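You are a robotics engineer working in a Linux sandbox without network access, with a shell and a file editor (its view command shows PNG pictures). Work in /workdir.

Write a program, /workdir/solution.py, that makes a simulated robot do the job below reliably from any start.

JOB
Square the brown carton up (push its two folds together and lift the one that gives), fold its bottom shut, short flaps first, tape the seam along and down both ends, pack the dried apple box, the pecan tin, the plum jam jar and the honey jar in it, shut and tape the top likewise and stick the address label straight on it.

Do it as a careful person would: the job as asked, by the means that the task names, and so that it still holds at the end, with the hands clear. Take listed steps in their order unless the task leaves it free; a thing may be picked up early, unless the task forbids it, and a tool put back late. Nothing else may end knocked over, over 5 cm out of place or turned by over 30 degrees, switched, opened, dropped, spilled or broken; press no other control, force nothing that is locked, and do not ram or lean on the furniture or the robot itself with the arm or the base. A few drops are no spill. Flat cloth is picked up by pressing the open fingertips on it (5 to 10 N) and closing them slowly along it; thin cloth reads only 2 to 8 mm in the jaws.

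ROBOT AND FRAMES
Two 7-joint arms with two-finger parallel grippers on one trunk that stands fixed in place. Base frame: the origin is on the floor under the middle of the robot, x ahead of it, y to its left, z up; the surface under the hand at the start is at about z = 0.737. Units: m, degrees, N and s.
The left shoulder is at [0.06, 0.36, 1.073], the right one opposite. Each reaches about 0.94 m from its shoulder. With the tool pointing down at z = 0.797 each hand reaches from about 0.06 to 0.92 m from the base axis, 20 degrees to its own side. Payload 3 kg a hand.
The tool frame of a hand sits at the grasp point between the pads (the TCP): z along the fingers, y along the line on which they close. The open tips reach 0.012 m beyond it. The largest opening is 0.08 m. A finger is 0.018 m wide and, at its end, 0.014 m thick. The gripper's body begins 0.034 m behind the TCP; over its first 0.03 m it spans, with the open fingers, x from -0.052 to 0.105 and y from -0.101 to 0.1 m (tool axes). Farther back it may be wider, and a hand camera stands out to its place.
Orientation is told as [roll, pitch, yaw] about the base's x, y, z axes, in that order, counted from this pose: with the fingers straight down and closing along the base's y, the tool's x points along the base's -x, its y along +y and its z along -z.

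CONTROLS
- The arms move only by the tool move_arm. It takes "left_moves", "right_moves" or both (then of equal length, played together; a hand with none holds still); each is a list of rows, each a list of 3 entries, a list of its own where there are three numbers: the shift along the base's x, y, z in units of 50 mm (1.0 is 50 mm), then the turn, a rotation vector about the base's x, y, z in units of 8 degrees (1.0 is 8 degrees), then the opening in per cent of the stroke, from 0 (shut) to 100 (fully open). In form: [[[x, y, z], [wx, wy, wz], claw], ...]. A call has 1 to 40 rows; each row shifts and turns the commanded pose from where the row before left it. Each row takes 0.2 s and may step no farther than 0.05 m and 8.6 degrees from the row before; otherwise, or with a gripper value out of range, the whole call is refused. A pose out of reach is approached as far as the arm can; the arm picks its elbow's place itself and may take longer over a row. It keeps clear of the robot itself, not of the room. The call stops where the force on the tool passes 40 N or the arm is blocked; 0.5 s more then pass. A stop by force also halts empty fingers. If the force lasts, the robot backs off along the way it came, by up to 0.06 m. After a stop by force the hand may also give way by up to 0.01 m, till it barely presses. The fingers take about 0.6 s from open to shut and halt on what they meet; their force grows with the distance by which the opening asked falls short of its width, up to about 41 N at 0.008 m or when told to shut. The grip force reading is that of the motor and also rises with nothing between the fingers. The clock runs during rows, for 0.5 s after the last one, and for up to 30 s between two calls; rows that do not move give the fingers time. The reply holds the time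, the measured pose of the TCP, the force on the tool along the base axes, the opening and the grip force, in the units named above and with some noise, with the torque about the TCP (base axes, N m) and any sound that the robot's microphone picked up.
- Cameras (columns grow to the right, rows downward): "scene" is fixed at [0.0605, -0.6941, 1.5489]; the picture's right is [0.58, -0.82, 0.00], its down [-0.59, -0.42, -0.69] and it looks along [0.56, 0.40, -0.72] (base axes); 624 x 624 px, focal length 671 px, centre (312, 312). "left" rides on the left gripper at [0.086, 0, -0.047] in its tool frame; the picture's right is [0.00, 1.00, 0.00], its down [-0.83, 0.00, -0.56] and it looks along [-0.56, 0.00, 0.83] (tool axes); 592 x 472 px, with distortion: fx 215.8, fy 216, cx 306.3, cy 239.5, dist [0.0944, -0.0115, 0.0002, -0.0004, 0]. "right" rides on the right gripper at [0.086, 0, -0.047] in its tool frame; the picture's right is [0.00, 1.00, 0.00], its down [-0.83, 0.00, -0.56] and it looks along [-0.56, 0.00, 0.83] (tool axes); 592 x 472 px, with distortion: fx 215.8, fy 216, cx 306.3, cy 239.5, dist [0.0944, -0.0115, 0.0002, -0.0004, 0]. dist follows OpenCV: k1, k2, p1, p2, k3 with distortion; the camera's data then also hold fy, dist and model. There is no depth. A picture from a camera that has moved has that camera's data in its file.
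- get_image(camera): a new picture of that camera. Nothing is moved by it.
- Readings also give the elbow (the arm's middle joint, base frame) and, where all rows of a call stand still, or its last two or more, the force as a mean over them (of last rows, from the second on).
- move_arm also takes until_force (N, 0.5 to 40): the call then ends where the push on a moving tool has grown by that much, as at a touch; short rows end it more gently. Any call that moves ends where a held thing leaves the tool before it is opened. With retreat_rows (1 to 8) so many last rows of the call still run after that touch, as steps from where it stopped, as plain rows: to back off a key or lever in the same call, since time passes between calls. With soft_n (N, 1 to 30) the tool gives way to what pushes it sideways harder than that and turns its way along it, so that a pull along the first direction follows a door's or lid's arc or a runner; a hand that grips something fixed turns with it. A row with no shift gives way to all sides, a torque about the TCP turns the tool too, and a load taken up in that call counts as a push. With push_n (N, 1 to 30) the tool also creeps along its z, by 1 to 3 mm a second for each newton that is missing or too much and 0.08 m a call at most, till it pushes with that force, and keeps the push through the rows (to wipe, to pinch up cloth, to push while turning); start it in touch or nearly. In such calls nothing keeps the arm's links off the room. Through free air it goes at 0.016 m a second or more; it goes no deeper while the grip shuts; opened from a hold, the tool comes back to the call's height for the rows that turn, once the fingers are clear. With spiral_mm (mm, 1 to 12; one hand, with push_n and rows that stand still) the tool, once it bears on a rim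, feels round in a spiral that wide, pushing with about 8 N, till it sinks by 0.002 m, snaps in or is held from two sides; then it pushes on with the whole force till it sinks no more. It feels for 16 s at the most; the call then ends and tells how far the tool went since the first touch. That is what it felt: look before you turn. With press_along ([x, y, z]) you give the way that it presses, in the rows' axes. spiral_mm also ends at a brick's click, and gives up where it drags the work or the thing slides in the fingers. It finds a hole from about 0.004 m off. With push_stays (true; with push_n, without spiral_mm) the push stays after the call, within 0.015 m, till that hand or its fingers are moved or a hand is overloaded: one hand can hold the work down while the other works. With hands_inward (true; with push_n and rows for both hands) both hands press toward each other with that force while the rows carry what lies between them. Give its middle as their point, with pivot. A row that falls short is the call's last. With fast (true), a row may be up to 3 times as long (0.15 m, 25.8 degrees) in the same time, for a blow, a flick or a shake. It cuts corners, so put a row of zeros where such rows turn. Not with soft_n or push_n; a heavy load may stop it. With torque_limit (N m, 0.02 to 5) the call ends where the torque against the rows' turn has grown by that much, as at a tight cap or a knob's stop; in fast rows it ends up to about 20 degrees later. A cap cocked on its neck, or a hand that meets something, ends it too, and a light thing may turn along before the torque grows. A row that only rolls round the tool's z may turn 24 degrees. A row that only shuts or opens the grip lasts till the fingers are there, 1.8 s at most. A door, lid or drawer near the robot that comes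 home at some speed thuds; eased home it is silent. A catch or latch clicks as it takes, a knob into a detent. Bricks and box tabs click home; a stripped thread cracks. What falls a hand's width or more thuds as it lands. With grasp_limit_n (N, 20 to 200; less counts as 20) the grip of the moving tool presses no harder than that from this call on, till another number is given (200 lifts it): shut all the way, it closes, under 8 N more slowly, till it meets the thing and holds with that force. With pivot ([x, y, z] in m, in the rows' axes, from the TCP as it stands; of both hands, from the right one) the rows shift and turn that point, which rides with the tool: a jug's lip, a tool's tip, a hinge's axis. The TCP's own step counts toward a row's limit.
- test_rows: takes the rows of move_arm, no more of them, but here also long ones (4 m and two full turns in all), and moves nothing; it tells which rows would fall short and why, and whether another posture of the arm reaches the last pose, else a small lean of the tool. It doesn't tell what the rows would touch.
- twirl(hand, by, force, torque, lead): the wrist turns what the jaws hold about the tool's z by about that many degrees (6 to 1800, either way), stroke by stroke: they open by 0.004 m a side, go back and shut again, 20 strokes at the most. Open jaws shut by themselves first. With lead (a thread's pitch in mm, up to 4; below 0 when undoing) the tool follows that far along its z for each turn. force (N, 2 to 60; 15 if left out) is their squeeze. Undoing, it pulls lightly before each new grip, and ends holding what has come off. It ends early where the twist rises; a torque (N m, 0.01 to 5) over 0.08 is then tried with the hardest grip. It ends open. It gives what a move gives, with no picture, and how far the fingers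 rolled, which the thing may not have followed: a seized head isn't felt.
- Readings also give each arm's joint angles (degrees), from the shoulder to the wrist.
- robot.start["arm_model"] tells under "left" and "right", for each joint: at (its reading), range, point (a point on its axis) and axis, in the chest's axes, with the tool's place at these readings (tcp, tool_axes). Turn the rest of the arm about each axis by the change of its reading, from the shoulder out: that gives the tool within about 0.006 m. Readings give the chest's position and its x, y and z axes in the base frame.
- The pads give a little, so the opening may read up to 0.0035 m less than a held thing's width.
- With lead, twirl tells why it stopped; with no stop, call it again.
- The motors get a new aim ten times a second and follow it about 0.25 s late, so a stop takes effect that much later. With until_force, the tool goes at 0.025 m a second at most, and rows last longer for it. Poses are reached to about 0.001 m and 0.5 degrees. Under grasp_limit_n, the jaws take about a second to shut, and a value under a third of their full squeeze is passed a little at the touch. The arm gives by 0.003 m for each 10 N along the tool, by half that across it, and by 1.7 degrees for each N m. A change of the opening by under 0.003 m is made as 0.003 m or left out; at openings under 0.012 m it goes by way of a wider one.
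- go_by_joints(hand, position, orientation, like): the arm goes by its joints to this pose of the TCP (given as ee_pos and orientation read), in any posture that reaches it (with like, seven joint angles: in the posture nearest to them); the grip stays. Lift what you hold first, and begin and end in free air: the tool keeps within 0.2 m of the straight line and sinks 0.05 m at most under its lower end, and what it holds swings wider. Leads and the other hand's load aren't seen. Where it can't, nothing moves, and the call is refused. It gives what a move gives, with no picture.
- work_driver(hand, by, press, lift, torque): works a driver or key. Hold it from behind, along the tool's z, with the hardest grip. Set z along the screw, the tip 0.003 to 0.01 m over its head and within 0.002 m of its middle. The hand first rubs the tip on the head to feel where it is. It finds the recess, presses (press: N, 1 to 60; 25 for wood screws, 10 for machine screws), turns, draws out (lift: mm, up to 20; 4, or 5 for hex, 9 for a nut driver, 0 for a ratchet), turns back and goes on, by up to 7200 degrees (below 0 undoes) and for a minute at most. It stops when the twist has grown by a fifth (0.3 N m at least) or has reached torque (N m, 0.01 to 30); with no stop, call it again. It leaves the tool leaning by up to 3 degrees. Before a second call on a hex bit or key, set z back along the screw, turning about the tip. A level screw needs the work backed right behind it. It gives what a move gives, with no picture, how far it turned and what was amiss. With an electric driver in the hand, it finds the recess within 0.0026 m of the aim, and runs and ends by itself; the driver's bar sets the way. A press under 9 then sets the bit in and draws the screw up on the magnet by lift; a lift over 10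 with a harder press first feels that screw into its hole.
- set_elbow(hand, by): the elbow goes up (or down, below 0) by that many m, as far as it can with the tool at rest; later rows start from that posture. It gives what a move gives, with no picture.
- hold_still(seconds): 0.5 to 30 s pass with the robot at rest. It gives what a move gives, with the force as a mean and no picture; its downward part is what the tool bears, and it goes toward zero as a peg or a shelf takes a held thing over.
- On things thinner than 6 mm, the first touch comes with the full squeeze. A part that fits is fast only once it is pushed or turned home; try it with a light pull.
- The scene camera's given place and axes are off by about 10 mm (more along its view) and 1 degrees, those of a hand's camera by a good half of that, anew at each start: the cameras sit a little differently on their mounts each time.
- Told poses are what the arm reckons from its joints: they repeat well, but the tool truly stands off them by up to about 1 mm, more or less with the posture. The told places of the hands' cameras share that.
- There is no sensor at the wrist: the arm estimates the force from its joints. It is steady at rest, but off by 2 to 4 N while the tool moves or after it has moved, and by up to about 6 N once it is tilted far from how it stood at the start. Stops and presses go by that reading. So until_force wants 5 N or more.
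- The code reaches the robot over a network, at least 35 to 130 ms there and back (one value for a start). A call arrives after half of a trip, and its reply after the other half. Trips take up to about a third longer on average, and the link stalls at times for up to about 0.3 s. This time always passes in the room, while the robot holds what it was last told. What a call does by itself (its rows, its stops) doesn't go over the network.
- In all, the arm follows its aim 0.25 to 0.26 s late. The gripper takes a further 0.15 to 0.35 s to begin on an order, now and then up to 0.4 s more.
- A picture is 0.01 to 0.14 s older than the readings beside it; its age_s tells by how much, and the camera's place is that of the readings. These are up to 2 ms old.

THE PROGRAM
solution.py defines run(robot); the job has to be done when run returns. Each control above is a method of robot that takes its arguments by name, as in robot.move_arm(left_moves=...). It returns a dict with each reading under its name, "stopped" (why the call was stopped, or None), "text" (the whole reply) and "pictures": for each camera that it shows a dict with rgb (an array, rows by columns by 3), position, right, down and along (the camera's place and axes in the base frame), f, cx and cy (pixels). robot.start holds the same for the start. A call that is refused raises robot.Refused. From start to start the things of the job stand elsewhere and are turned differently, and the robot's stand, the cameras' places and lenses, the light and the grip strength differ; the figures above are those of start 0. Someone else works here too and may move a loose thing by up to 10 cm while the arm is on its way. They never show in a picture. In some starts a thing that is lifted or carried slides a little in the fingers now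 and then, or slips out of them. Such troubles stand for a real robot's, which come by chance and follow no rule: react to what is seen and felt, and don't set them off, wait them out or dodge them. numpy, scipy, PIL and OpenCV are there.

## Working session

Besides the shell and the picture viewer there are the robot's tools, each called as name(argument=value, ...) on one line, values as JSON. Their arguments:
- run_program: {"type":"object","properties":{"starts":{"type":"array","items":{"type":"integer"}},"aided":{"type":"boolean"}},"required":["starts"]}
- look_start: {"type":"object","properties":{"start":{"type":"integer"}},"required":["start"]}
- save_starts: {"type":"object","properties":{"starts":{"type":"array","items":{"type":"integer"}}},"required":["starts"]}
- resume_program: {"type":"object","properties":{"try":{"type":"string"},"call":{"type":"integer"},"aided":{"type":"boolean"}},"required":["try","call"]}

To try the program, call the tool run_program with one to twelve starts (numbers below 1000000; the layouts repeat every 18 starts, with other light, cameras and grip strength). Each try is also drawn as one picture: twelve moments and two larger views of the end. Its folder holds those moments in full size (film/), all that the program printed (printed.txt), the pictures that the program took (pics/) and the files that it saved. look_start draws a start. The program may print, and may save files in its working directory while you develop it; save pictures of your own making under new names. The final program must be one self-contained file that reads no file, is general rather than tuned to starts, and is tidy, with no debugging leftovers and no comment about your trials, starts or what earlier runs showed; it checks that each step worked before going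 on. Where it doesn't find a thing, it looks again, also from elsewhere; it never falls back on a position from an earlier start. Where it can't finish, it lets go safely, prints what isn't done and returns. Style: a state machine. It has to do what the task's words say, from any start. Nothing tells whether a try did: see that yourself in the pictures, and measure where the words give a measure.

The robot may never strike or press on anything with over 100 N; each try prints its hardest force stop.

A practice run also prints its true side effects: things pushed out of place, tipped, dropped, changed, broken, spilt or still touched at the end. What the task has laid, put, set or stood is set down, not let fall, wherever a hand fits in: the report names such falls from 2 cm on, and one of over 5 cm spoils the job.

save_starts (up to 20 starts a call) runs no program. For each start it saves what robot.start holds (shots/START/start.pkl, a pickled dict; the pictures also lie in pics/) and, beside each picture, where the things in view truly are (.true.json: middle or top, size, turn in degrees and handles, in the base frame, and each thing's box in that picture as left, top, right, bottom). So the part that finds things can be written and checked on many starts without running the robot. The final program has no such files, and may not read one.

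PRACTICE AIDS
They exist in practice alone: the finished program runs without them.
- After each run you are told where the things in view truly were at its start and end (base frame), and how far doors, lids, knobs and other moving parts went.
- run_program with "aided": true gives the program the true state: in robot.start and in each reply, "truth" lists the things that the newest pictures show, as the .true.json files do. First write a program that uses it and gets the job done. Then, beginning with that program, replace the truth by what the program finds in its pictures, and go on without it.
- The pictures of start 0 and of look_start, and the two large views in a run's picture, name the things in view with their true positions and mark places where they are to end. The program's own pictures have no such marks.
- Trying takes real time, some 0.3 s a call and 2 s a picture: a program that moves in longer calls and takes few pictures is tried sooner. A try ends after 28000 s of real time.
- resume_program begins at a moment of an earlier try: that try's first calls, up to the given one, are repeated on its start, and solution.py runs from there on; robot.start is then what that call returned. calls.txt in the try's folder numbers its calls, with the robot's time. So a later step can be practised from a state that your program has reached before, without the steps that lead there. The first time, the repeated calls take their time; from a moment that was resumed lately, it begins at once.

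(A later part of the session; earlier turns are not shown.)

run_program(starts=[2036,2037,2038,2039,2040,2041,2042,2043,2044,2045,2046,2047])

```text
start 2036: the program ran to its end; ended at 1321 s after 649 calls; force stops 0; side effects: none; picture: runs/093_start2036/film.png
truly, at the start (base frame, m): brown carton middle [0.654, -0.03, 0.735], turned -98.0 degrees; dried apple box middle [0.476, 0.25, 0.751], turned -70.0 degrees; brown carton inside top [0.61, -0.024, 0.822], turned -98.0 degrees; pecan tin middle [0.639, 0.345, 0.749], turned -26.0 degrees; plum jam jar middle [0.6, 0.172, 0.762], turned 115.0 degrees; honey jar middle [0.462, 0.143, 0.762], turned -80.0 degrees; address label middle [0.701, 0.204, 0.809], turned -95.0 degrees; label feeder middle [0.727, 0.201, 0.771], turned -95.0 degrees; brown carton back wall middle [0.631, -0.198, 0.745], turned to 178.0 degrees (shut 90.0, open 0.0); brown carton back bottom flap middle [0.538, -0.186, 0.745], turned to 0.0 degrees (shut 90.0, open 0.0); brown carton right wall middle [0.626, -0.233, 0.738], turned to 2.0 degrees (shut 90.0, open 0.0); brown carton right bottom flap middle [0.537, -0.221, 0.738], turned to -0.0 degrees (shut 90.0, open 0.0); brown carton back top flap middle [0.724, -0.211, 0.745], turned to 0.0 degrees (shut 90.0, open 0.0); brown carton right top flap middle [0.715, -0.246, 0.738], turned to -0.0 degrees (shut 90.0, open 0.0); brown carton front bottom flap middle [0.561, -0.017, 0.735], turned to 0.0 degrees (shut 90.0, open 0.0); brown carton left wall middle [0.659, 0.005, 0.742], turned to 2.0 degrees (shut 90.0, open 0.0)
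truly, at the end (base frame, m): brown carton middle [0.566, -0.245, 0.786], turned -168.0 degrees; address label middle [0.538, -0.118, 0.839], turned -78.0 degrees
truly, parts that move: brown carton back wall turns from 90 (shut) to 0 (open) degrees: 178 at the start, 45 to 178 on the way, 92.2 at the end; brown carton back bottom flap turns from 90 (shut) to 0 (open) degrees: 0 at the start, 0 to 90.3 on the way, 90 at the end; brown carton right wall turns from 90 (shut) to 0 (open) degrees: 2 at the start, 2 to 135 on the way, 87.8 at the end; brown carton right bottom flap turns from 90 (shut) to 0 (open) degrees: -0 at the start, -0 to 146 on the way, 89.7 at the end; brown carton back top flap turns from 90 (shut) to 0 (open) degrees: 0 at the start, -5.7 to 90.3 on the way, 90.2 at the end; brown carton right top flap turns from 90 (shut) to 0 (open) degrees: -0 at the start, -0.1 to 133.6 on the way, 90 at the end; brown carton front bottom flap turns from 90 (shut) to 0 (open) degrees: 0 at the start, -0.1 to 90.3 on the way, 90 at the end; brown carton left wall turns from 90 (shut) to 0 (open) degrees: 2 at the start, 2 to 135 on the way, 87.8 at the end
Trying to tape the top: stopped in row 21 (right hand): the held thing left the tool; the commanded pose is now the measured one
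The carton is packed, taped and labelled.

start 2037: the program ran to its end; ended at 1200 s after 593 calls; force stops 0; side effects: none; picture: runs/093_start2037/film.png
truly, at the start (base frame, m): brown carton middle [0.637, -0.069, 0.733], turned -83.0 degrees; dried apple box middle [0.53, 0.323, 0.749], turned 49.0 degrees; brown carton inside top [0.593, -0.075, 0.82], turned -83.0 degrees; pecan tin middle [0.662, 0.188, 0.747], turned 19.0 degrees; plum jam jar middle [0.627, 0.27, 0.76], turned 92.0 degrees; honey jar middle [0.555, 0.163, 0.76], turned 120.0 degrees; address label middle [0.788, 0.193, 0.807], turned -109.0 degrees; brown carton back wall middle [0.659, -0.238, 0.743], turned to 178.0 degrees (shut 90.0, open 0.0); brown carton back top flap middle [0.752, -0.226, 0.743], turned to 0.0 degrees (shut 90.0, open 0.0); brown carton left wall middle [0.633, -0.034, 0.74], turned to 2.0 degrees (shut 90.0, open 0.0); brown carton back bottom flap middle [0.565, -0.25, 0.743], turned to 0.0 degrees (shut 90.0, open 0.0); brown carton right wall middle [0.663, -0.273, 0.736], turned to 2.0 degrees (shut 90.0, open 0.0); brown carton front top flap middle [0.73, -0.057, 0.733], turned to 0.0 degrees (shut 90.0, open 0.0); brown carton left top flap middle [0.722, -0.023, 0.74], turned to 0.0 degrees (shut 90.0, open 0.0); brown carton front bottom flap middle [0.544, -0.081, 0.733], turned to 0.0 degrees (shut 90.0, open 0.0); brown carton right top flap middle [0.752, -0.261, 0.736], turned to -0.0 degrees (shut 90.0, open 0.0)
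truly, at the end (base frame, m): brown carton middle [0.6, -0.289, 0.784], turned 175.0 degrees; address label middle [0.621, -0.16, 0.837], turned -96.0 degrees
truly, parts that move: brown carton back wall turns from 90 (shut) to 0 (open) degrees: 178 at the start, 45 to 178 on the way, 92.3 at the end; brown carton back top flap turns from 90 (shut) to 0 (open) degrees: 0 at the start, -5.5 to 90.3 on the way, 90.2 at the end; brown carton left wall turns from 90 (shut) to 0 (open) degrees: 2 at the start, 2 to 135 on the way, 87.7 at the end; brown carton back bottom flap turns from 90 (shut) to 0 (open) degrees: 0 at the start, 0 to 90.3 on the way, 90 at the end; brown carton right wall turns from 90 (shut) to 0 (open) degrees: 2 at the start, 2 to 135 on the way, 87.7 at the end; brown carton front top flap turns from 90 (shut) to 0 (open) degrees: 0 at the start, -85.1 to 90.3 on the way, 90.2 at the end; brown carton left top flap turns from 90 (shut) to 0 (open) degrees: 0 at the start, -0.9 to 132.3 on the way, 90 at the end; brown carton front bottom flap turns from 90 (shut) to 0 (open) degrees: 0 at the start, -0.2 to 90.3 on the way, 90 at the end
The carton is packed, taped and labelled.

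start 2038: the program ran to its end; ended at 1308 s after 618 calls; force stops 0; side effects: none; picture: runs/093_start2038/film.png
truly, at the start (base frame, m): brown carton middle [0.693, -0.065, 0.732], turned -73.0 degrees; dried apple box middle [0.564, 0.147, 0.747], turned -101.0 degrees; brown carton inside top [0.651, -0.078, 0.819], turned -73.0 degrees; pecan tin middle [0.559, 0.279, 0.745], turned -96.0 degrees; plum jam jar middle [0.5, 0.03, 0.759], turned -50.0 degrees; honey jar middle [0.708, 0.142, 0.759], turned 117.0 degrees; address label middle [0.712, 0.281, 0.805], turned -99.0 degrees; label feeder middle [0.737, 0.276, 0.768], turned -99.0 degrees; brown carton back bottom flap middle [0.653, -0.255, 0.742], turned to 0.0 degrees (shut 90.0, open 0.0); brown carton back wall middle [0.743, -0.228, 0.742], turned to 178.0 degrees (shut 90.0, open 0.0); brown carton right bottom flap middle [0.667, -0.287, 0.735], turned to -0.0 degrees (shut 90.0, open 0.0); brown carton front bottom flap middle [0.604, -0.092, 0.732], turned to 0.0 degrees (shut 90.0, open 0.0); brown carton left bottom flap middle [0.597, -0.058, 0.739], turned to 0.0 degrees (shut 90.0, open 0.0); brown carton right wall middle [0.753, -0.261, 0.735], turned to 2.0 degrees (shut 90.0, open 0.0); brown carton left wall middle [0.683, -0.031, 0.739], turned to 2.0 degrees (shut 90.0, open 0.0); brown carton back top flap middle [0.833, -0.2, 0.742], turned to 0.0 degrees (shut 90.0, open 0.0)
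truly, at the end (base frame, m): brown carton middle [0.607, -0.277, 0.782], turned 171.0 degrees; address label middle [0.628, -0.148, 0.835], turned -99.0 degrees
truly, parts that move: brown carton back bottom flap turns from 90 (shut) to 0 (open) degrees: 0 at the start, 0 to 90.3 on the way, 90 at the end; brown carton back wall turns from 90 (shut) to 0 (open) degrees: 178 at the start, 45 to 178 on the way, 92.2 at the end; brown carton right bottom flap turns from 90 (shut) to 0 (open) degrees: -0 at the start, -0 to 144.4 on the way, 89.7 at the end; brown carton front bottom flap turns from 90 (shut) to 0 (open) degrees: 0 at the start, 0 to 90.3 on the way, 90 at the end; brown carton left bottom flap turns from 90 (shut) to 0 (open) degrees: 0 at the start, 0 to 147.4 on the way, 89.7 at the end; brown carton right wall turns from 90 (shut) to 0 (open) degrees: 2 at the start, 2 to 135 on the way, 87.8 at the end; brown carton left wall turns from 90 (shut) to 0 (open) degrees: 2 at the start, 2 to 135 on the way, 87.8 at the end; brown carton back top flap turns from 90 (shut) to 0 (open) degrees: 0 at the start, -5.9 to 90.3 on the way, 90.2 at the end
The carton is packed, taped and labelled.

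start 2039: the program ran to its end; ended at 1220 s after 611 calls; force stops 0; side effects: none; picture: runs/093_start2039/film.png
truly, at the start (base frame, m): brown carton middle [0.622, -0.127, 0.737], turned -90.0 degrees; dried apple box middle [0.473, 0.182, 0.753], turned -56.0 degrees; brown carton inside top [0.577, -0.127, 0.824], turned -90.0 degrees; pecan tin middle [0.586, 0.219, 0.751], turned -176.0 degrees; plum jam jar middle [0.573, 0.138, 0.764], turned -98.0 degrees; honey jar middle [0.476, 0.031, 0.764], turned -84.0 degrees; address label middle [0.714, 0.138, 0.811], turned -90.0 degrees; label feeder middle [0.74, 0.138, 0.773], turned -90.0 degrees; brown carton back bottom flap middle [0.527, -0.296, 0.747], turned to 0.0 degrees (shut 90.0, open 0.0); brown carton back wall middle [0.621, -0.297, 0.747], turned to 178.0 degrees (shut 90.0, open 0.0); brown carton right bottom flap middle [0.531, -0.331, 0.74], turned to -0.0 degrees (shut 90.0, open 0.0); brown carton front bottom flap middle [0.528, -0.126, 0.737], turned to 0.0 degrees (shut 90.0, open 0.0); brown carton left bottom flap middle [0.532, -0.091, 0.744], turned to 0.0 degrees (shut 90.0, open 0.0); brown carton right wall middle [0.621, -0.332, 0.74], turned to 2.0 degrees (shut 90.0, open 0.0); brown carton left wall middle [0.622, -0.092, 0.744], turned to 2.0 degrees (shut 90.0, open 0.0); brown carton back top flap middle [0.715, -0.297, 0.747], turned to 0.0 degrees (shut 90.0, open 0.0)
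truly, at the end (base frame, m): brown carton middle [0.566, -0.205, 0.788], turned -169.0 degrees; address label middle [0.539, -0.074, 0.84], turned -79.0 degrees; red tape gun middle [0.627, -0.545, 0.765], turned 10.0 degrees
truly, parts that move: brown carton back bottom flap turns from 90 (shut) to 0 (open) degrees: 0 at the start, 0 to 90.3 on the way, 90 at the end; brown carton back wall turns from 90 (shut) to 0 (open) degrees: 178 at the start, 45 to 178 on the way, 92.2 at the end; brown carton right bottom flap turns from 90 (shut) to 0 (open) degrees: -0 at the start, -0 to 146.9 on the way, 89.7 at the end; brown carton front bottom flap turns from 90 (shut) to 0 (open) degrees: 0 at the start, 0 to 90.3 on the way, 90 at the end; brown carton left bottom flap turns from 90 (shut) to 0 (open) degrees: 0 at the start, 0 to 147.2 on the way, 89.7 at the end; brown carton right wall turns from 90 (shut) to 0 (open) degrees: 2 at the start, 2 to 135 on the way, 87.8 at the end; brown carton left wall turns from 90 (shut) to 0 (open) degrees: 2 at the start, 2 to 135 on the way, 87.8 at the end; brown carton back top flap turns from 90 (shut) to 0 (open) degrees: 0 at the start, -5.6 to 90.3 on the way, 90.2 at the end
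Trying to make room for the carton: stopped in row 3 (left hand): the held thing left the tool; the commanded pose is now the measured one
The carton is packed, taped and labelled.

start 2040: the program ran to its end; ended at 1212 s after 603 calls; force stops 0; side effects: none; picture: runs/093_start2040/film.png
truly, at the start (base frame, m): brown carton middle [0.454, -0.181, 0.74], turned -70.0 degrees; dried apple box middle [0.344, 0.191, 0.755], turned -89.0 degrees; brown carton inside top [0.412, -0.196, 0.827], turned -70.0 degrees; pecan tin middle [0.448, 0.237, 0.753], turned -69.0 degrees; plum jam jar middle [0.493, 0.058, 0.767], turned -89.0 degrees; honey jar middle [0.394, 0.026, 0.767], turned -93.0 degrees; address label middle [0.597, 0.123, 0.813], turned -79.0 degrees; label feeder middle [0.623, 0.127, 0.776], turned -79.0 degrees; brown carton left wall middle [0.442, -0.148, 0.747], turned to 2.0 degrees (shut 90.0, open 0.0); brown carton back wall middle [0.513, -0.34, 0.75], turned to 178.0 degrees (shut 90.0, open 0.0); brown carton front bottom flap middle [0.366, -0.214, 0.74], turned to 0.0 degrees (shut 90.0, open 0.0); brown carton left bottom flap middle [0.357, -0.179, 0.747], turned to 0.0 degrees (shut 90.0, open 0.0); brown carton back bottom flap middle [0.425, -0.373, 0.75], turned to 0.0 degrees (shut 90.0, open 0.0); brown carton front top flap middle [0.542, -0.149, 0.74], turned to 0.0 degrees (shut 90.0, open 0.0); brown carton left top flap middle [0.526, -0.117, 0.747], turned to 0.0 degrees (shut 90.0, open 0.0); brown carton back top flap middle [0.601, -0.308, 0.75], turned to 0.0 degrees (shut 90.0, open 0.0)
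truly, at the end (base frame, m): brown carton middle [0.536, -0.308, 0.79], turned -170.0 degrees; address label middle [0.512, -0.182, 0.843], turned -80.0 degrees; red tape gun middle [0.601, -0.578, 0.767], turned 22.0 degrees
truly, parts that move: brown carton left wall turns from 90 (shut) to 0 (open) degrees: 2 at the start, 2 to 135 on the way, 87.8 at the end; brown carton back wall turns from 90 (shut) to 0 (open) degrees: 178 at the start, 45 to 178 on the way, 92.2 at the end; brown carton front bottom flap turns from 90 (shut) to 0 (open) degrees: 0 at the start, 0 to 90.3 on the way, 90 at the end; brown carton left bottom flap turns from 90 (shut) to 0 (open) degrees: 0 at the start, 0 to 147 on the way, 89.7 at the end; brown carton back bottom flap turns from 90 (shut) to 0 (open) degrees: 0 at the start, 0 to 90.3 on the way, 90 at the end; brown carton front top flap turns from 90 (shut) to 0 (open) degrees: 0 at the start, -86 to 90.3 on the way, 90.2 at the end; brown carton left top flap turns from 90 (shut) to 0 (open) degrees: 0 at the start, -0.5 to 131.7 on the way, 90 at the end; brown carton back top flap turns from 90 (shut) to 0 (open) degrees: 0 at the start, -5.3 to 90.3 on the way, 90.2 at the end
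The carton is packed, taped and labelled.

start 2041: the program ran to its end; ended at 1176 s after 594 calls; force stops 0; side effects: none; picture: runs/093_start2041/film.png
truly, at the start (base frame, m): brown carton middle [0.65, -0.17, 0.75], turned -122.0 degrees; dried apple box middle [0.461, 0.055, 0.765], turned -97.0 degrees; brown carton inside top [0.612, -0.146, 0.836], turned -122.0 degrees; pecan tin middle [0.513, 0.206, 0.763], turned 119.0 degrees; plum jam jar middle [0.414, 0.244, 0.776], turned 98.0 degrees; honey jar middle [0.452, -0.094, 0.776], turned -88.0 degrees; address label middle [0.697, 0.105, 0.823], turned -69.0 degrees; label feeder middle [0.722, 0.114, 0.785], turned -69.0 degrees; brown carton back wall middle [0.561, -0.314, 0.759], turned to 178.0 degrees (shut 90.0, open 0.0); brown carton back bottom flap middle [0.481, -0.265, 0.759], turned to 0.0 degrees (shut 90.0, open 0.0); brown carton right wall middle [0.542, -0.344, 0.753], turned to 2.0 degrees (shut 90.0, open 0.0); brown carton right bottom flap middle [0.466, -0.297, 0.753], turned to -0.0 degrees (shut 90.0, open 0.0); brown carton back top flap middle [0.641, -0.364, 0.759], turned to 0.0 degrees (shut 90.0, open 0.0); brown carton left bottom flap middle [0.592, -0.093, 0.756], turned to 0.0 degrees (shut 90.0, open 0.0); brown carton front bottom flap middle [0.571, -0.12, 0.75], turned to 0.0 degrees (shut 90.0, open 0.0); brown carton right top flap middle [0.619, -0.391, 0.753], turned to -0.0 degrees (shut 90.0, open 0.0)
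truly, at the end (base frame, m): brown carton middle [0.557, -0.206, 0.8], turned -167.0 degrees; address label middle [0.529, -0.079, 0.853], turned -77.0 degrees; strainer hopper middle [0.62, 0.583, 0.784], turned -87.0 degrees; red tape gun middle [0.636, -0.547, 0.777], turned 23.0 degrees
truly, parts that move: brown carton back wall turns from 90 (shut) to 0 (open) degrees: 178 at the start, 45 to 178 on the way, 92.1 at the end; brown carton back bottom flap turns from 90 (shut) to 0 (open) degrees: 0 at the start, 0 to 90.3 on the way, 90 at the end; brown carton right wall turns from 90 (shut) to 0 (open) degrees: 2 at the start, 2 to 135 on the way, 87.9 at the end; brown carton right bottom flap turns from 90 (shut) to 0 (open) degrees: -0 at the start, -0 to 144.4 on the way, 89.7 at the end; brown carton back top flap turns from 90 (shut) to 0 (open) degrees: 0 at the start, -5.9 to 90.3 on the way, 90.2 at the end; brown carton left bottom flap turns from 90 (shut) to 0 (open) degrees: 0 at the start, 0 to 147.2 on the way, 89.7 at the end; brown carton front bottom flap turns from 90 (shut) to 0 (open) degrees: 0 at the start, 0 to 90.3 on the way, 90 at the end; brown carton right top flap turns from 90 (shut) to 0 (open) degrees: -0 at the start, -0 to 134 on the way, 90 at the end
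The carton is packed, taped and labelled.

start 2042: the program ran to its end; ended at 1162 s after 572 calls; force stops 1, the hardest at 40 N; side effects: none; picture: runs/093_start2042/film.png
truly, at the start (base frame, m): brown carton middle [0.581, -0.105, 0.75], turned -85.0 degrees; dried apple box middle [0.516, 0.069, 0.765], turned -172.0 degrees; brown carton inside top [0.536, -0.11, 0.836], turned -85.0 degrees; pecan tin middle [0.562, 0.171, 0.763], turned -90.0 degrees; plum jam jar middle [0.567, 0.27, 0.776], turned -176.0 degrees; honey jar middle [0.41, 0.239, 0.776], turned 2.0 degrees; address label middle [0.645, 0.167, 0.823], turned -85.0 degrees; brown carton back wall middle [0.597, -0.275, 0.759], turned to 178.0 degrees (shut 90.0, open 0.0); brown carton back bottom flap middle [0.504, -0.283, 0.759], turned to 0.0 degrees (shut 90.0, open 0.0); brown carton right wall middle [0.6, -0.31, 0.753], turned to 2.0 degrees (shut 90.0, open 0.0); brown carton back top flap middle [0.69, -0.266, 0.759], turned to 0.0 degrees (shut 90.0, open 0.0); brown carton right bottom flap middle [0.511, -0.318, 0.753], turned to -0.0 degrees (shut 90.0, open 0.0); brown carton front bottom flap middle [0.487, -0.114, 0.75], turned to 0.0 degrees (shut 90.0, open 0.0); brown carton right top flap middle [0.69, -0.301, 0.753], turned to -0.0 degrees (shut 90.0, open 0.0); brown carton left wall middle [0.578, -0.07, 0.757], turned to 2.0 degrees (shut 90.0, open 0.0); brown carton left bottom flap middle [0.488, -0.079, 0.757], turned to 0.0 degrees (shut 90.0, open 0.0)
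truly, at the end (base frame, m): brown carton middle [0.549, -0.184, 0.8], turned -165.0 degrees; address label middle [0.514, -0.059, 0.853], turned -75.0 degrees; strainer hopper middle [0.586, 0.633, 0.784], turned -85.0 degrees; red tape gun middle [0.629, -0.52, 0.777], turned 16.0 degrees
truly, parts that move: brown carton back wall turns from 90 (shut) to 0 (open) degrees: 178 at the start, 45 to 178 on the way, 92 at the end; brown carton back bottom flap turns from 90 (shut) to 0 (open) degrees: 0 at the start, 0 to 90.3 on the way, 90 at the end; brown carton right wall turns from 90 (shut) to 0 (open) degrees: 2 at the start, 2 to 135 on the way, 88 at the end; brown carton back top flap turns from 90 (shut) to 0 (open) degrees: 0 at the start, -5.5 to 90.3 on the way, 90.2 at the end; brown carton right bottom flap turns from 90 (shut) to 0 (open) degrees: -0 at the start, -0 to 145.4 on the way, 89.7 at the end; brown carton front bottom flap turns from 90 (shut) to 0 (open) degrees: 0 at the start, -0.2 to 90.3 on the way, 90 at the end; brown carton right top flap turns from 90 (shut) to 0 (open) degrees: -0 at the start, -0 to 133.3 on the way, 90 at the end; brown carton left wall turns from 90 (shut) to 0 (open) degrees: 2 at the start, 2 to 135 on the way, 88 at the end
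Trying to pack the goods: stopped in row 3 (left hand): the force on the tool passed its limit at 40 N (the readings are from after the stop); the commanded pose is now the measured one
The carton is packed, taped and labelled.

start 2043: the program ran to its end; ended at 1247 s after 590 calls; force stops 0; side effects: none; picture: runs/093_start2043/film.png
truly, at the start (base frame, m): brown carton middle [0.592, -0.286, 0.742], turned -94.0 degrees; dried apple box middle [0.54, 0.137, 0.757], turned -176.0 degrees; brown carton inside top [0.548, -0.282, 0.828], turned -94.0 degrees; pecan tin middle [0.601, 0.01, 0.755], turned 22.0 degrees; plum jam jar middle [0.474, -0.06, 0.768], turned -155.0 degrees; honey jar middle [0.611, -0.112, 0.768], turned -3.0 degrees; address label middle [0.721, 0.022, 0.815], turned -77.0 degrees; brown carton back wall middle [0.58, -0.455, 0.751], turned to 178.0 degrees (shut 90.0, open 0.0); brown carton back bottom flap middle [0.487, -0.448, 0.751], turned to 0.0 degrees (shut 90.0, open 0.0); brown carton back top flap middle [0.674, -0.462, 0.751], turned to 0.0 degrees (shut 90.0, open 0.0); brown carton front bottom flap middle [0.499, -0.279, 0.742], turned to 0.0 degrees (shut 90.0, open 0.0); brown carton left wall middle [0.595, -0.251, 0.748], turned to 2.0 degrees (shut 90.0, open 0.0); brown carton left bottom flap middle [0.505, -0.244, 0.748], turned to 0.0 degrees (shut 90.0, open 0.0); brown carton front top flap middle [0.686, -0.292, 0.742], turned to 0.0 degrees (shut 90.0, open 0.0); brown carton left top flap middle [0.685, -0.257, 0.748], turned to 0.0 degrees (shut 90.0, open 0.0); red tape gun middle [0.527, -0.686, 0.769], turned 8.0 degrees
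truly, at the end (base frame, m): brown carton middle [0.551, -0.3, 0.792], turned -170.0 degrees; address label middle [0.53, -0.172, 0.845], turned -81.0 degrees; red tape gun middle [0.529, -0.687, 0.769], turned 9.0 degrees
truly, parts that move: brown carton back wall turns from 90 (shut) to 0 (open) degrees: 178 at the start, 45 to 178 on the way, 92.2 at the end; brown carton back bottom flap turns from 90 (shut) to 0 (open) degrees: 0 at the start, 0 to 90.3 on the way, 90 at the end; brown carton back top flap turns from 90 (shut) to 0 (open) degrees: 0 at the start, -5 to 90.3 on the way, 90.2 at the end; brown carton front bottom flap turns from 90 (shut) to 0 (open) degrees: 0 at the start, 0 to 90.3 on the way, 90 at the end; brown carton left wall turns from 90 (shut) to 0 (open) degrees: 2 at the start, 2 to 135 on the way, 87.8 at the end; brown carton left bottom flap turns from 90 (shut) to 0 (open) degrees: 0 at the start, 0 to 147 on the way, 89.7 at the end; brown carton front top flap turns from 90 (shut) to 0 (open) degrees: 0 at the start, -86.1 to 90.3 on the way, 90.2 at the end; brown carton left top flap turns from 90 (shut) to 0 (open) degrees: 0 at the start, -0.6 to 131.2 on the way, 90 at the end
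Trying to tape the top: stopped in row 4 (right hand): the held thing left the tool; the commanded pose is now the measured one
The carton is packed, taped and labelled.

start 2044: the program ran to its end; ended at 1132 s after 556 calls; force stops 0; side effects: none; picture: runs/093_start2044/film.png
truly, at the start (base frame, m): brown carton middle [0.584, -0.123, 0.736], turned -82.0 degrees; dried apple box middle [0.407, 0.28, 0.751], turned 69.0 degrees; brown carton inside top [0.54, -0.13, 0.823], turned -82.0 degrees; pecan tin middle [0.498, 0.174, 0.749], turned 19.0 degrees; plum jam jar middle [0.558, 0.079, 0.763], turned -99.0 degrees; honey jar middle [0.379, 0.094, 0.763], turned -7.0 degrees; address label middle [0.611, 0.208, 0.809], turned -98.0 degrees; brown carton front bottom flap middle [0.491, -0.137, 0.736], turned to 0.0 degrees (shut 90.0, open 0.0); brown carton left bottom flap middle [0.49, -0.102, 0.743], turned to 0.0 degrees (shut 90.0, open 0.0); brown carton left wall middle [0.579, -0.088, 0.743], turned to 2.0 degrees (shut 90.0, open 0.0); brown carton back bottom flap middle [0.516, -0.305, 0.746], turned to 0.0 degrees (shut 90.0, open 0.0); brown carton back wall middle [0.609, -0.291, 0.746], turned to 178.0 degrees (shut 90.0, open 0.0); brown carton left top flap middle [0.668, -0.075, 0.743], turned to 0.0 degrees (shut 90.0, open 0.0); brown carton front top flap middle [0.677, -0.109, 0.736], turned to 0.0 degrees (shut 90.0, open 0.0); label feeder middle [0.637, 0.205, 0.772], turned -98.0 degrees; brown carton right bottom flap middle [0.525, -0.339, 0.739], turned to -0.0 degrees (shut 90.0, open 0.0)
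truly, at the end (base frame, m): brown carton middle [0.554, -0.287, 0.787], turned -171.0 degrees; address label middle [0.534, -0.16, 0.839], turned -82.0 degrees; strainer hopper middle [0.572, 0.61, 0.77], turned -85.0 degrees
truly, parts that move: brown carton front bottom flap turns from 90 (shut) to 0 (open) degrees: 0 at the start, -0.1 to 90.3 on the way, 90 at the end; brown carton left bottom flap turns from 90 (shut) to 0 (open) degrees: 0 at the start, 0 to 144.6 on the way, 89.7 at the end; brown carton left wall turns from 90 (shut) to 0 (open) degrees: 2 at the start, 2 to 135 on the way, 88 at the end; brown carton back bottom flap turns from 90 (shut) to 0 (open) degrees: 0 at the start, 0 to 90.3 on the way, 90 at the end; brown carton back wall turns from 90 (shut) to 0 (open) degrees: 178 at the start, 45 to 178 on the way, 92 at the end; brown carton left top flap turns from 90 (shut) to 0 (open) degrees: 0 at the start, -0.3 to 130.4 on the way, 90 at the end; brown carton front top flap turns from 90 (shut) to 0 (open) degrees: 0 at the start, -86.1 to 90.3 on the way, 90.2 at the end; brown carton right bottom flap turns from 90 (shut) to 0 (open) degrees: -0 at the start, -0 to 144.8 on the way, 89.7 at the end
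The carton is packed, taped and labelled.

start 2045: the program ran to its end; ended at 1109 s after 549 calls; force stops 0; side effects: none; picture: runs/093_start2045/film.png
truly, at the start (base frame, m): brown carton middle [0.65, -0.242, 0.743], turned -114.0 degrees; dried apple box middle [0.519, 0.06, 0.758], turned -152.0 degrees; brown carton inside top [0.61, -0.224, 0.83], turned -114.0 degrees; pecan tin middle [0.591, 0.176, 0.756], turned 160.0 degrees; plum jam jar middle [0.589, -0.051, 0.77], turned 137.0 degrees; honey jar middle [0.479, 0.164, 0.77], turned 37.0 degrees; address label middle [0.762, -0.025, 0.816], turned -83.0 degrees; brown carton back bottom flap middle [0.494, -0.358, 0.753], turned to 0.0 degrees (shut 90.0, open 0.0); brown carton right bottom flap middle [0.483, -0.391, 0.746], turned to -0.0 degrees (shut 90.0, open 0.0); brown carton back wall middle [0.58, -0.397, 0.753], turned to 178.0 degrees (shut 90.0, open 0.0); brown carton front bottom flap middle [0.565, -0.203, 0.743], turned to 0.0 degrees (shut 90.0, open 0.0); brown carton left bottom flap middle [0.583, -0.173, 0.75], turned to 0.0 degrees (shut 90.0, open 0.0); brown carton right wall middle [0.565, -0.429, 0.746], turned to 2.0 degrees (shut 90.0, open 0.0); brown carton left wall middle [0.665, -0.21, 0.75], turned to 2.0 degrees (shut 90.0, open 0.0); brown carton back top flap middle [0.665, -0.436, 0.753], turned to 0.0 degrees (shut 90.0, open 0.0); brown carton right top flap middle [0.647, -0.466, 0.746], turned to -0.0 degrees (shut 90.0, open 0.0)
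truly, at the end (base frame, m): brown carton middle [0.571, -0.362, 0.794], turned -180.0 degrees; address label middle [0.573, -0.233, 0.846], turned -89.0 degrees; brown carton front top flap middle [0.571, -0.319, 0.844], turned to 90.2 degrees (shut 90.0, open 0.0)
truly, parts that move: brown carton back bottom flap turns from 90 (shut) to 0 (open) degrees: 0 at the start, 0 to 90.3 on the way, 90 at the end; brown carton right bottom flap turns from 90 (shut) to 0 (open) degrees: -0 at the start, -0 to 144.6 on the way, 89.7 at the end; brown carton back wall turns from 90 (shut) to 0 (open) degrees: 178 at the start, 45 to 178 on the way, 92.2 at the end; brown carton front bottom flap turns from 90 (shut) to 0 (open) degrees: 0 at the start, 0 to 90.3 on the way, 90 at the end; brown carton left bottom flap turns from 90 (shut) to 0 (open) degrees: 0 at the start, -0.1 to 147.3 on the way, 89.7 at the end; brown carton right wall turns from 90 (shut) to 0 (open) degrees: 2 at the start, 2 to 135 on the way, 87.8 at the end; brown carton left wall turns from 90 (shut) to 0 (open) degrees: 2 at the start, 2 to 135 on the way, 87.8 at the end; brown carton back top flap turns from 90 (shut) to 0 (open) degrees: 0 at the start, -5.5 to 90.3 on the way, 90.2 at the end
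The carton is packed, taped and labelled.

start 2046: the program ran to its end; ended at 1209 s after 590 calls; force stops 0; side effects: none; picture: runs/093_start2046/film.png
truly, at the start (base frame, m): brown carton middle [0.66, -0.108, 0.738], turned -106.0 degrees; dried apple box middle [0.57, 0.244, 0.753], turned -69.0 degrees; brown carton inside top [0.617, -0.095, 0.824], turned -106.0 degrees; pecan tin middle [0.696, 0.29, 0.751], turned 52.0 degrees; plum jam jar middle [0.684, 0.108, 0.764], turned -157.0 degrees; honey jar middle [0.526, 0.099, 0.764], turned -76.0 degrees; address label middle [0.852, 0.122, 0.811], turned -62.0 degrees; brown carton back wall middle [0.613, -0.271, 0.747], turned to 178.0 degrees (shut 90.0, open 0.0); brown carton right wall middle [0.603, -0.305, 0.741], turned to 2.0 degrees (shut 90.0, open 0.0); brown carton back top flap middle [0.703, -0.297, 0.747], turned to 0.0 degrees (shut 90.0, open 0.0); brown carton back bottom flap middle [0.523, -0.245, 0.747], turned to 0.0 degrees (shut 90.0, open 0.0); brown carton right top flap middle [0.69, -0.329, 0.741], turned to -0.0 degrees (shut 90.0, open 0.0); brown carton right bottom flap middle [0.517, -0.28, 0.741], turned to -0.0 degrees (shut 90.0, open 0.0); brown carton front top flap middle [0.75, -0.133, 0.738], turned to 0.0 degrees (shut 90.0, open 0.0); brown carton left wall middle [0.669, -0.074, 0.745], turned to 2.0 degrees (shut 90.0, open 0.0); brown carton front bottom flap middle [0.569, -0.082, 0.738], turned to 0.0 degrees (shut 90.0, open 0.0)
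truly, at the end (base frame, m): brown carton middle [0.592, -0.293, 0.788], turned 177.0 degrees; address label middle [0.602, -0.164, 0.841], turned -93.0 degrees
truly, parts that move: brown carton back wall turns from 90 (shut) to 0 (open) degrees: 178 at the start, 45 to 178 on the way, 92.3 at the end; brown carton right wall turns from 90 (shut) to 0 (open) degrees: 2 at the start, 2 to 135 on the way, 87.7 at the end; brown carton back top flap turns from 90 (shut) to 0 (open) degrees: 0 at the start, -5.2 to 90.3 on the way, 90.2 at the end; brown carton back bottom flap turns from 90 (shut) to 0 (open) degrees: 0 at the start, 0 to 90.3 on the way, 90 at the end; brown carton right top flap turns from 90 (shut) to 0 (open) degrees: -0 at the start, -0 to 133.8 on the way, 90 at the end; brown carton right bottom flap turns from 90 (shut) to 0 (open) degrees: -0 at the start, -0 to 144.5 on the way, 89.7 at the end; brown carton front top flap turns from 90 (shut) to 0 (open) degrees: 0 at the start, -86.2 to 90.3 on the way, 90.2 at the end; brown carton left wall turns from 90 (shut) to 0 (open) degrees: 2 at the start, 2 to 135 on the way, 87.7 at the end
Trying to make room for the carton: stopped in row 6 (left hand): the held thing left the tool; the commanded pose is now the measured one
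The carton is packed, taped and labelled.

start 2047: the program ran to its end; ended at 1262 s after 601 calls; force stops 0; side effects: none; picture: runs/093_start2047/film.png
truly, at the start (base frame, m): brown carton middle [0.572, -0.183, 0.745], turned -86.0 degrees; dried apple box middle [0.519, 0.202, 0.761], turned 134.0 degrees; brown carton inside top [0.528, -0.186, 0.832], turned -86.0 degrees; pecan tin middle [0.635, 0.152, 0.759], turned 81.0 degrees; plum jam jar middle [0.611, 0.031, 0.772], turned 94.0 degrees; honey jar middle [0.524, 0.056, 0.772], turned -103.0 degrees; address label middle [0.77, 0.13, 0.819], turned -104.0 degrees; brown carton back wall middle [0.584, -0.352, 0.755], turned to 178.0 degrees (shut 90.0, open 0.0); brown carton left wall middle [0.57, -0.148, 0.752], turned to 2.0 degrees (shut 90.0, open 0.0); brown carton back top flap middle [0.678, -0.345, 0.755], turned to 0.0 degrees (shut 90.0, open 0.0); brown carton front top flap middle [0.666, -0.176, 0.745], turned to 0.0 degrees (shut 90.0, open 0.0); brown carton left top flap middle [0.66, -0.141, 0.752], turned to 0.0 degrees (shut 90.0, open 0.0); brown carton back bottom flap middle [0.491, -0.359, 0.755], turned to 0.0 degrees (shut 90.0, open 0.0); brown carton right wall middle [0.587, -0.387, 0.748], turned to 2.0 degrees (shut 90.0, open 0.0); brown carton front bottom flap middle [0.479, -0.189, 0.745], turned to 0.0 degrees (shut 90.0, open 0.0); brown carton left bottom flap middle [0.48, -0.154, 0.752], turned to 0.0 degrees (shut 90.0, open 0.0)
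truly, at the end (base frame, m): brown carton middle [0.574, -0.383, 0.796], turned -179.0 degrees; address label middle [0.571, -0.254, 0.848], turned -89.0 degrees; brown carton front top flap middle [0.573, -0.34, 0.846], turned to 90.2 degrees (shut 90.0, open 0.0); brown carton right top flap middle [0.49, -0.296, 0.843], turned to 90.0 degrees (shut 90.0, open 0.0); red tape gun middle [0.664, -0.609, 0.773], turned -4.0 degrees
truly, parts that move: brown carton back wall turns from 90 (shut) to 0 (open) degrees: 178 at the start, 45 to 178 on the way, 92.2 at the end; brown carton left wall turns from 90 (shut) to 0 (open) degrees: 2 at the start, 2 to 135 on the way, 87.8 at the end; brown carton back top flap turns from 90 (shut) to 0 (open) degrees: 0 at the start, -5.3 to 90.3 on the way, 90.2 at the end; brown carton front top flap turns from 90 (shut) to 0 (open) degrees: 0 at the start, -86.3 to 90.3 on the way, 90.2 at the end; brown carton left top flap turns from 90 (shut) to 0 (open) degrees: 0 at the start, -1 to 133.3 on the way, 90 at the end; brown carton back bottom flap turns from 90 (shut) to 0 (open) degrees: 0 at the start, 0 to 90.3 on the way, 90 at the end; brown carton right wall turns from 90 (shut) to 0 (open) degrees: 2 at the start, 2 to 135 on the way, 87.8 at the end; brown carton front bottom flap turns from 90 (shut) to 0 (open) degrees: 0 at the start, -0.2 to 90.3 on the way, 90 at the end
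Trying to tape the top: the tape gun has slid in the fingers
The carton is packed, taped and labelled.
```

```bash
cd /workdir && cmp solution.py exp/final_093.py && echo same && python3 tools/verify.py 093 && ls -la view/m.png && wc -l solution.py
```

```text
same
-rw-r--r-- 1 agent agent 1666615 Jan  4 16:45 view/m.png
2209 solution.py
```

```bash
cd /workdir && cat tools/verify.py && cat tools/pics.py && ls -d */093* 2>/dev/null | head -20
```

```text
"""sheet for a final-build run: last look into the carton, both ends after the top's taping, last look at the label"""
import sys,glob,json,cv2,numpy as np
rows=[]
for d in sorted(glob.glob('/workdir/runs/%s_start*'%sys.argv[1])):
    P=[]
    for f in glob.glob(d+'/pics/*_right.json'):
        p=json.load(open(f)); p['f_']=f[:-5]+'.png'; p['n']=int(f.split('/')[-1].split('_')[0]); P.append(p)
    P.sort(key=lambda p:p['n'])
    tilt=lambda p:np.degrees(np.arccos(-p['along'][2]))
    inside=[p for p in P if tilt(p)<7.5 and 1.0<p['position'][2]<1.12][-1]
    ends=[p for p in P if p['n']>inside['n'] and 32<tilt(p)<50 and 0.95<p['position'][2]<1.05]
    k=[i for i in range(1,len(ends)) if np.dot(ends[i]['along'][:2],ends[i-1]['along'][:2])<0][-1]
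    def crop(p,w,h,dy=0):
        im=cv2.imread(p['f_']); return cv2.resize(im[239-h+dy:239+h+dy,306-w:306+w],(int(150*w/h),150),interpolation=cv2.INTER_AREA)
    a=crop(inside,130,90); a=np.clip(a*1.6,0,255).astype(np.uint8)
    r=np.hstack([a,crop(ends[k-1],70,80,10),crop(ends[k],70,80,10),crop(P[-1],130,130,0)])
    cv2.putText(r,d[-4:],(3,14),0,.5,(0,255,255)); rows.append(r)
rows+=[rows[0]*0]*(len(rows)%2)
cv2.imwrite('/workdir/view/m.png',np.vstack([np.hstack(rows[i:i+2]) for i in range(0,len(rows),2)]))
"""pics.py RUNDIR cols scale n n a-b ... : sheet of a run's pictures"""
import sys,glob,cv2,numpy as np
F={}
for f in sorted(glob.glob('/workdir/runs/%s/pics/*.png'%sys.argv[1])): F.setdefault(int(f.split('/')[-1].split('_')[0]),f)
cols,scale=int(sys.argv[2]),float(sys.argv[3]); ns=[]
for a in sys.argv[4:]:
    if '-' in a[1:]: lo,hi=map(int,a.split('-')); ns+=[n for n in F if lo<=n<=hi]
    else: ns.append(int(a) if int(a)>=0 else list(F)[int(a)])
ims=[cv2.putText(cv2.imread(F[n]),F[n].split('/')[-1][:5],(5,35),0,1.2,(0,255,255),3) for n in ns]; ims+=[ims[0]*0]*(-len(ims)%cols)
m=np.vstack([np.hstack(ims[i:i+cols]) for i in range(0,len(ims),cols)])
cv2.imwrite('/workdir/view/m.png',cv2.resize(m,None,fx=scale,fy=scale,interpolation=cv2.INTER_AREA))
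runs/093_start2036
runs/093_start2037
runs/093_start2038
runs/093_start2039
runs/093_start2040
runs/093_start2041
runs/093_start2042
runs/093_start2043
runs/093_start2044
runs/093_start2045
runs/093_start2046
runs/093_start2047
```

View /workdir/view/m.png

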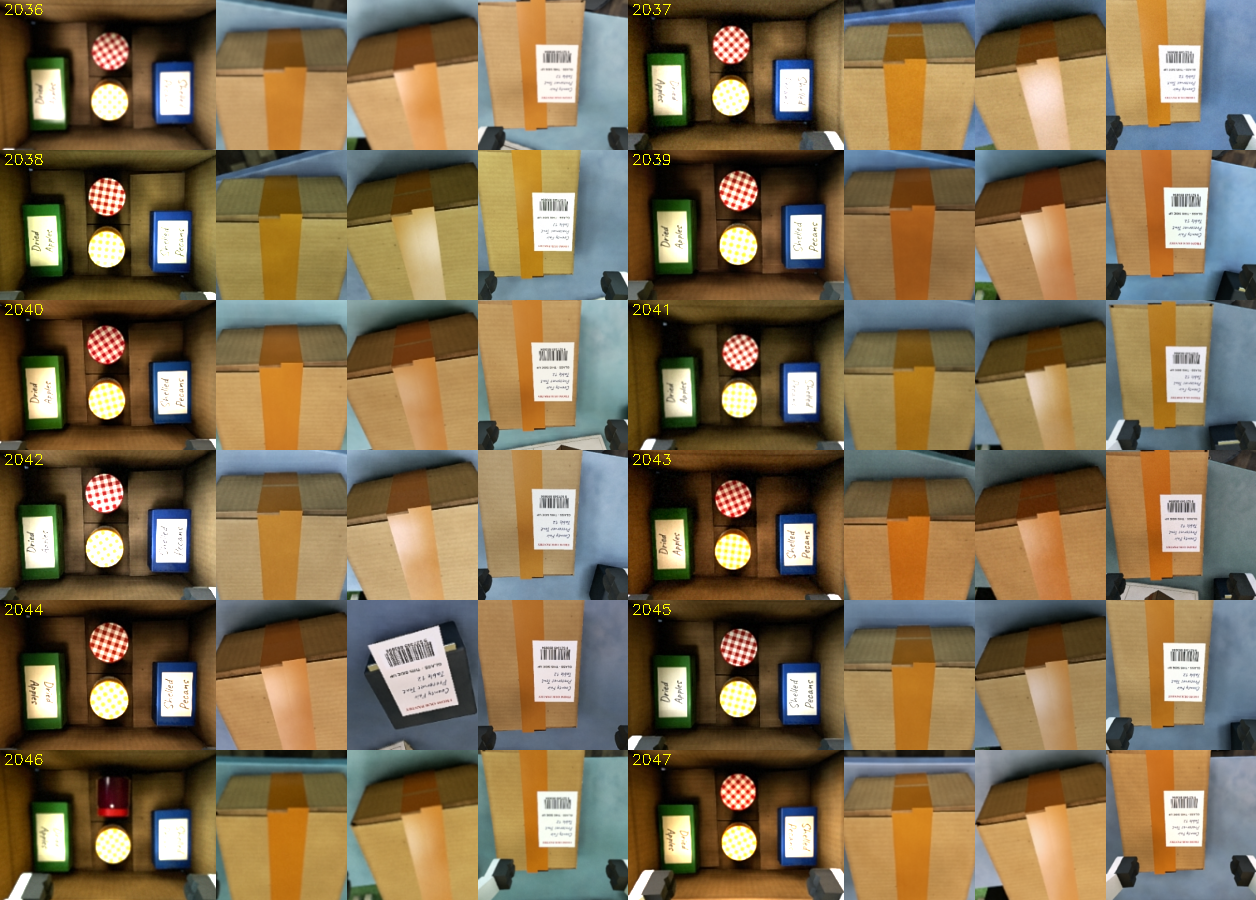

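```bash
cd /workdir && cat runs/093_start2046/printed.txt; ls runs/093_start2046; ls runs/093_start2046/pics | grep png | wc -l; echo; cat runs/093_start2044/printed.txt; ls runs/093_start2044/pics | grep png | tail -12; python3 tools/pics.py 093_start2044 4 0.5 -8 -7 -6 -5 -4 -3 -2 -1
```

```text
Trying to make room for the carton: stopped in row 6 (left hand): the held thing left the tool; the commanded pose is now the measured one
The carton is packed, taped and labelled.
calls.txt
film
film.png
pics
printed.txt
solution.py
108

The carton is packed, taped and labelled.
503_left.png
505_left.png
548_left.png
549_right.png
553_right.png
555_right.png
557_right.png
559_right.png
561_right.png
578_right.png
580_right.png
610_right.png
```

```bash
cd /workdir && ls; ls src; cat tools/build.sh; grep -n -i "lying\|lies\|upright\|stand_up\|on its side" solution.py | head -60
```

```text
data
exp
pics
runs
shots
solution.py
src
start0
tools
view
a_base.py
b_shapes.py
c_vision.py
d_things.py
e_poses.py
f_plan.py
g_arms.py
h_worker.py
i_job.py
z_dev.py
#!/bin/bash
# build.sh final | build.sh dev [STOP=state] [MAXT=n] [from=rundir:state[:k]]
cd /workdir; cat src/[a-y]_*.py | grep -v '#DEV' > solution.py
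[ "$1" = final ] && exit
cat src/[a-y]_*.py > solution.py
cat src/z_dev.py >> solution.py; shift
for a in "$@"; do case $a in
 STOP=*) echo "STOP='${a#STOP=}'" >> solution.py;;
 MAXT=*) echo $a >> solution.py;;
 +*) cat ${a#+} >> solution.py;;
 from=*) IFS=: read d s k <<< "${a#from=}"; l=$(grep " $s " runs/$d/states.txt | sed -n "${k:-1}p"); set -- $l; echo "RESUME=($1,'$2','$3')" >> solution.py; echo resume $d call $1;;
esac; done
python3 -c "import ast;ast.parse(open('solution.py').read())"
143:def lying_carton(shear):
494:def lying_jar_shapes(colour):
572:    JAM: [jar_shape("pink"), *lying_jar_shapes("plum"), jar_shape("plum")],
573:    HONEY: [jar_shape("cream"), *lying_jar_shapes("orange"), jar_shape("orange")],
581:    """The corners of the table's top: it lies where the most of its colour and the least of others is seen."""
595:# table under its middle and x runs along its seam (to the right while it lies, else ahead).
644:    """The lying tube held by its short walls and turned until its near end is up."""
909:    tubes = [placed(lying_carton(shear), (SQUARED_AT + WIDTH / 2 * cos(shear), 0, 0), 0) for shear in (60, 135)]
910:    points = solid_points(lying_carton(2) + tubes[0] + tubes[1] + [drum(0.153, 0, SQUARED_AT)])
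1103:def upright(right, left, far, near):
1121:        """Whether the point lies in the carton while that stands open."""
1221:        upright, *tipped = (shape.find(views, self.room.table, places) for shape in SHAPES[name])
1224:        return max([upright, *tipped], key=lambda found: found.trust)
1241:        likeliest = 0.4
1247:            if found and found.trust > likeliest:
1248:                likeliest = found.trust + 0.05
1476:        "flip": "turn it upright",
1550:        flat = lying_carton(2)
1564:        flat, left, right = lying_carton(2), *self.arms.cameras.values()
1605:        self.note_carton(upright(-52, 0, 0, 0), self.spot)
1626:        self.see_carton(lambda: lying_carton(2), [()], ())
1635:        self.make_room((solid_points(lying_carton(2)), np.linspace(here, there, 5)[1:]), (self.squaring.points, [there]),
1642:        self.note_carton(lying_carton(2), there)
1649:        self.shear, = self.see_carton(lying_carton, [(shear,) for shear in (self.shear, 2, 20, 45, 70, 90)], [6])
1691:        self.note_carton(lying_carton(90), flat.moved(SQUARED_AT + shift - SQUARE_SHIFT).pose)
1747:            return bottom_up(0, 0, 0, shear) if standing > 0.5 else lying_carton(shear)
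1991:        self.note_carton(upright(*OPEN), self.carton.moved(FLIP_SHIFT).pose)
1999:        return self.see_carton(upright, guesses + [(-52, 53, 85, 85), (53, 53, 85, 85)], (8, 4, 4, 4))
2017:        self.note_carton(upright(-52, 0, 0, 0), self.carton.pose)
2062:            raise Trouble("something lies in the way in the carton")
2110:        """The right hand holds the short flaps down until the left flap lies over them, then folds its own."""
2133:        self.note_carton(upright(53, 53, 80, 80), self.carton.pose)
2138:        self.see_carton(lambda angle: upright(angle, angle, 85, 85), [(53,)], [6])
2145:        self.note_carton(upright(53, 53, 80, 80), spot)
2149:        return self.tape(TOP_HINGE + BOARD / 2, lambda right, left: upright(right, left, 85, 85),
```

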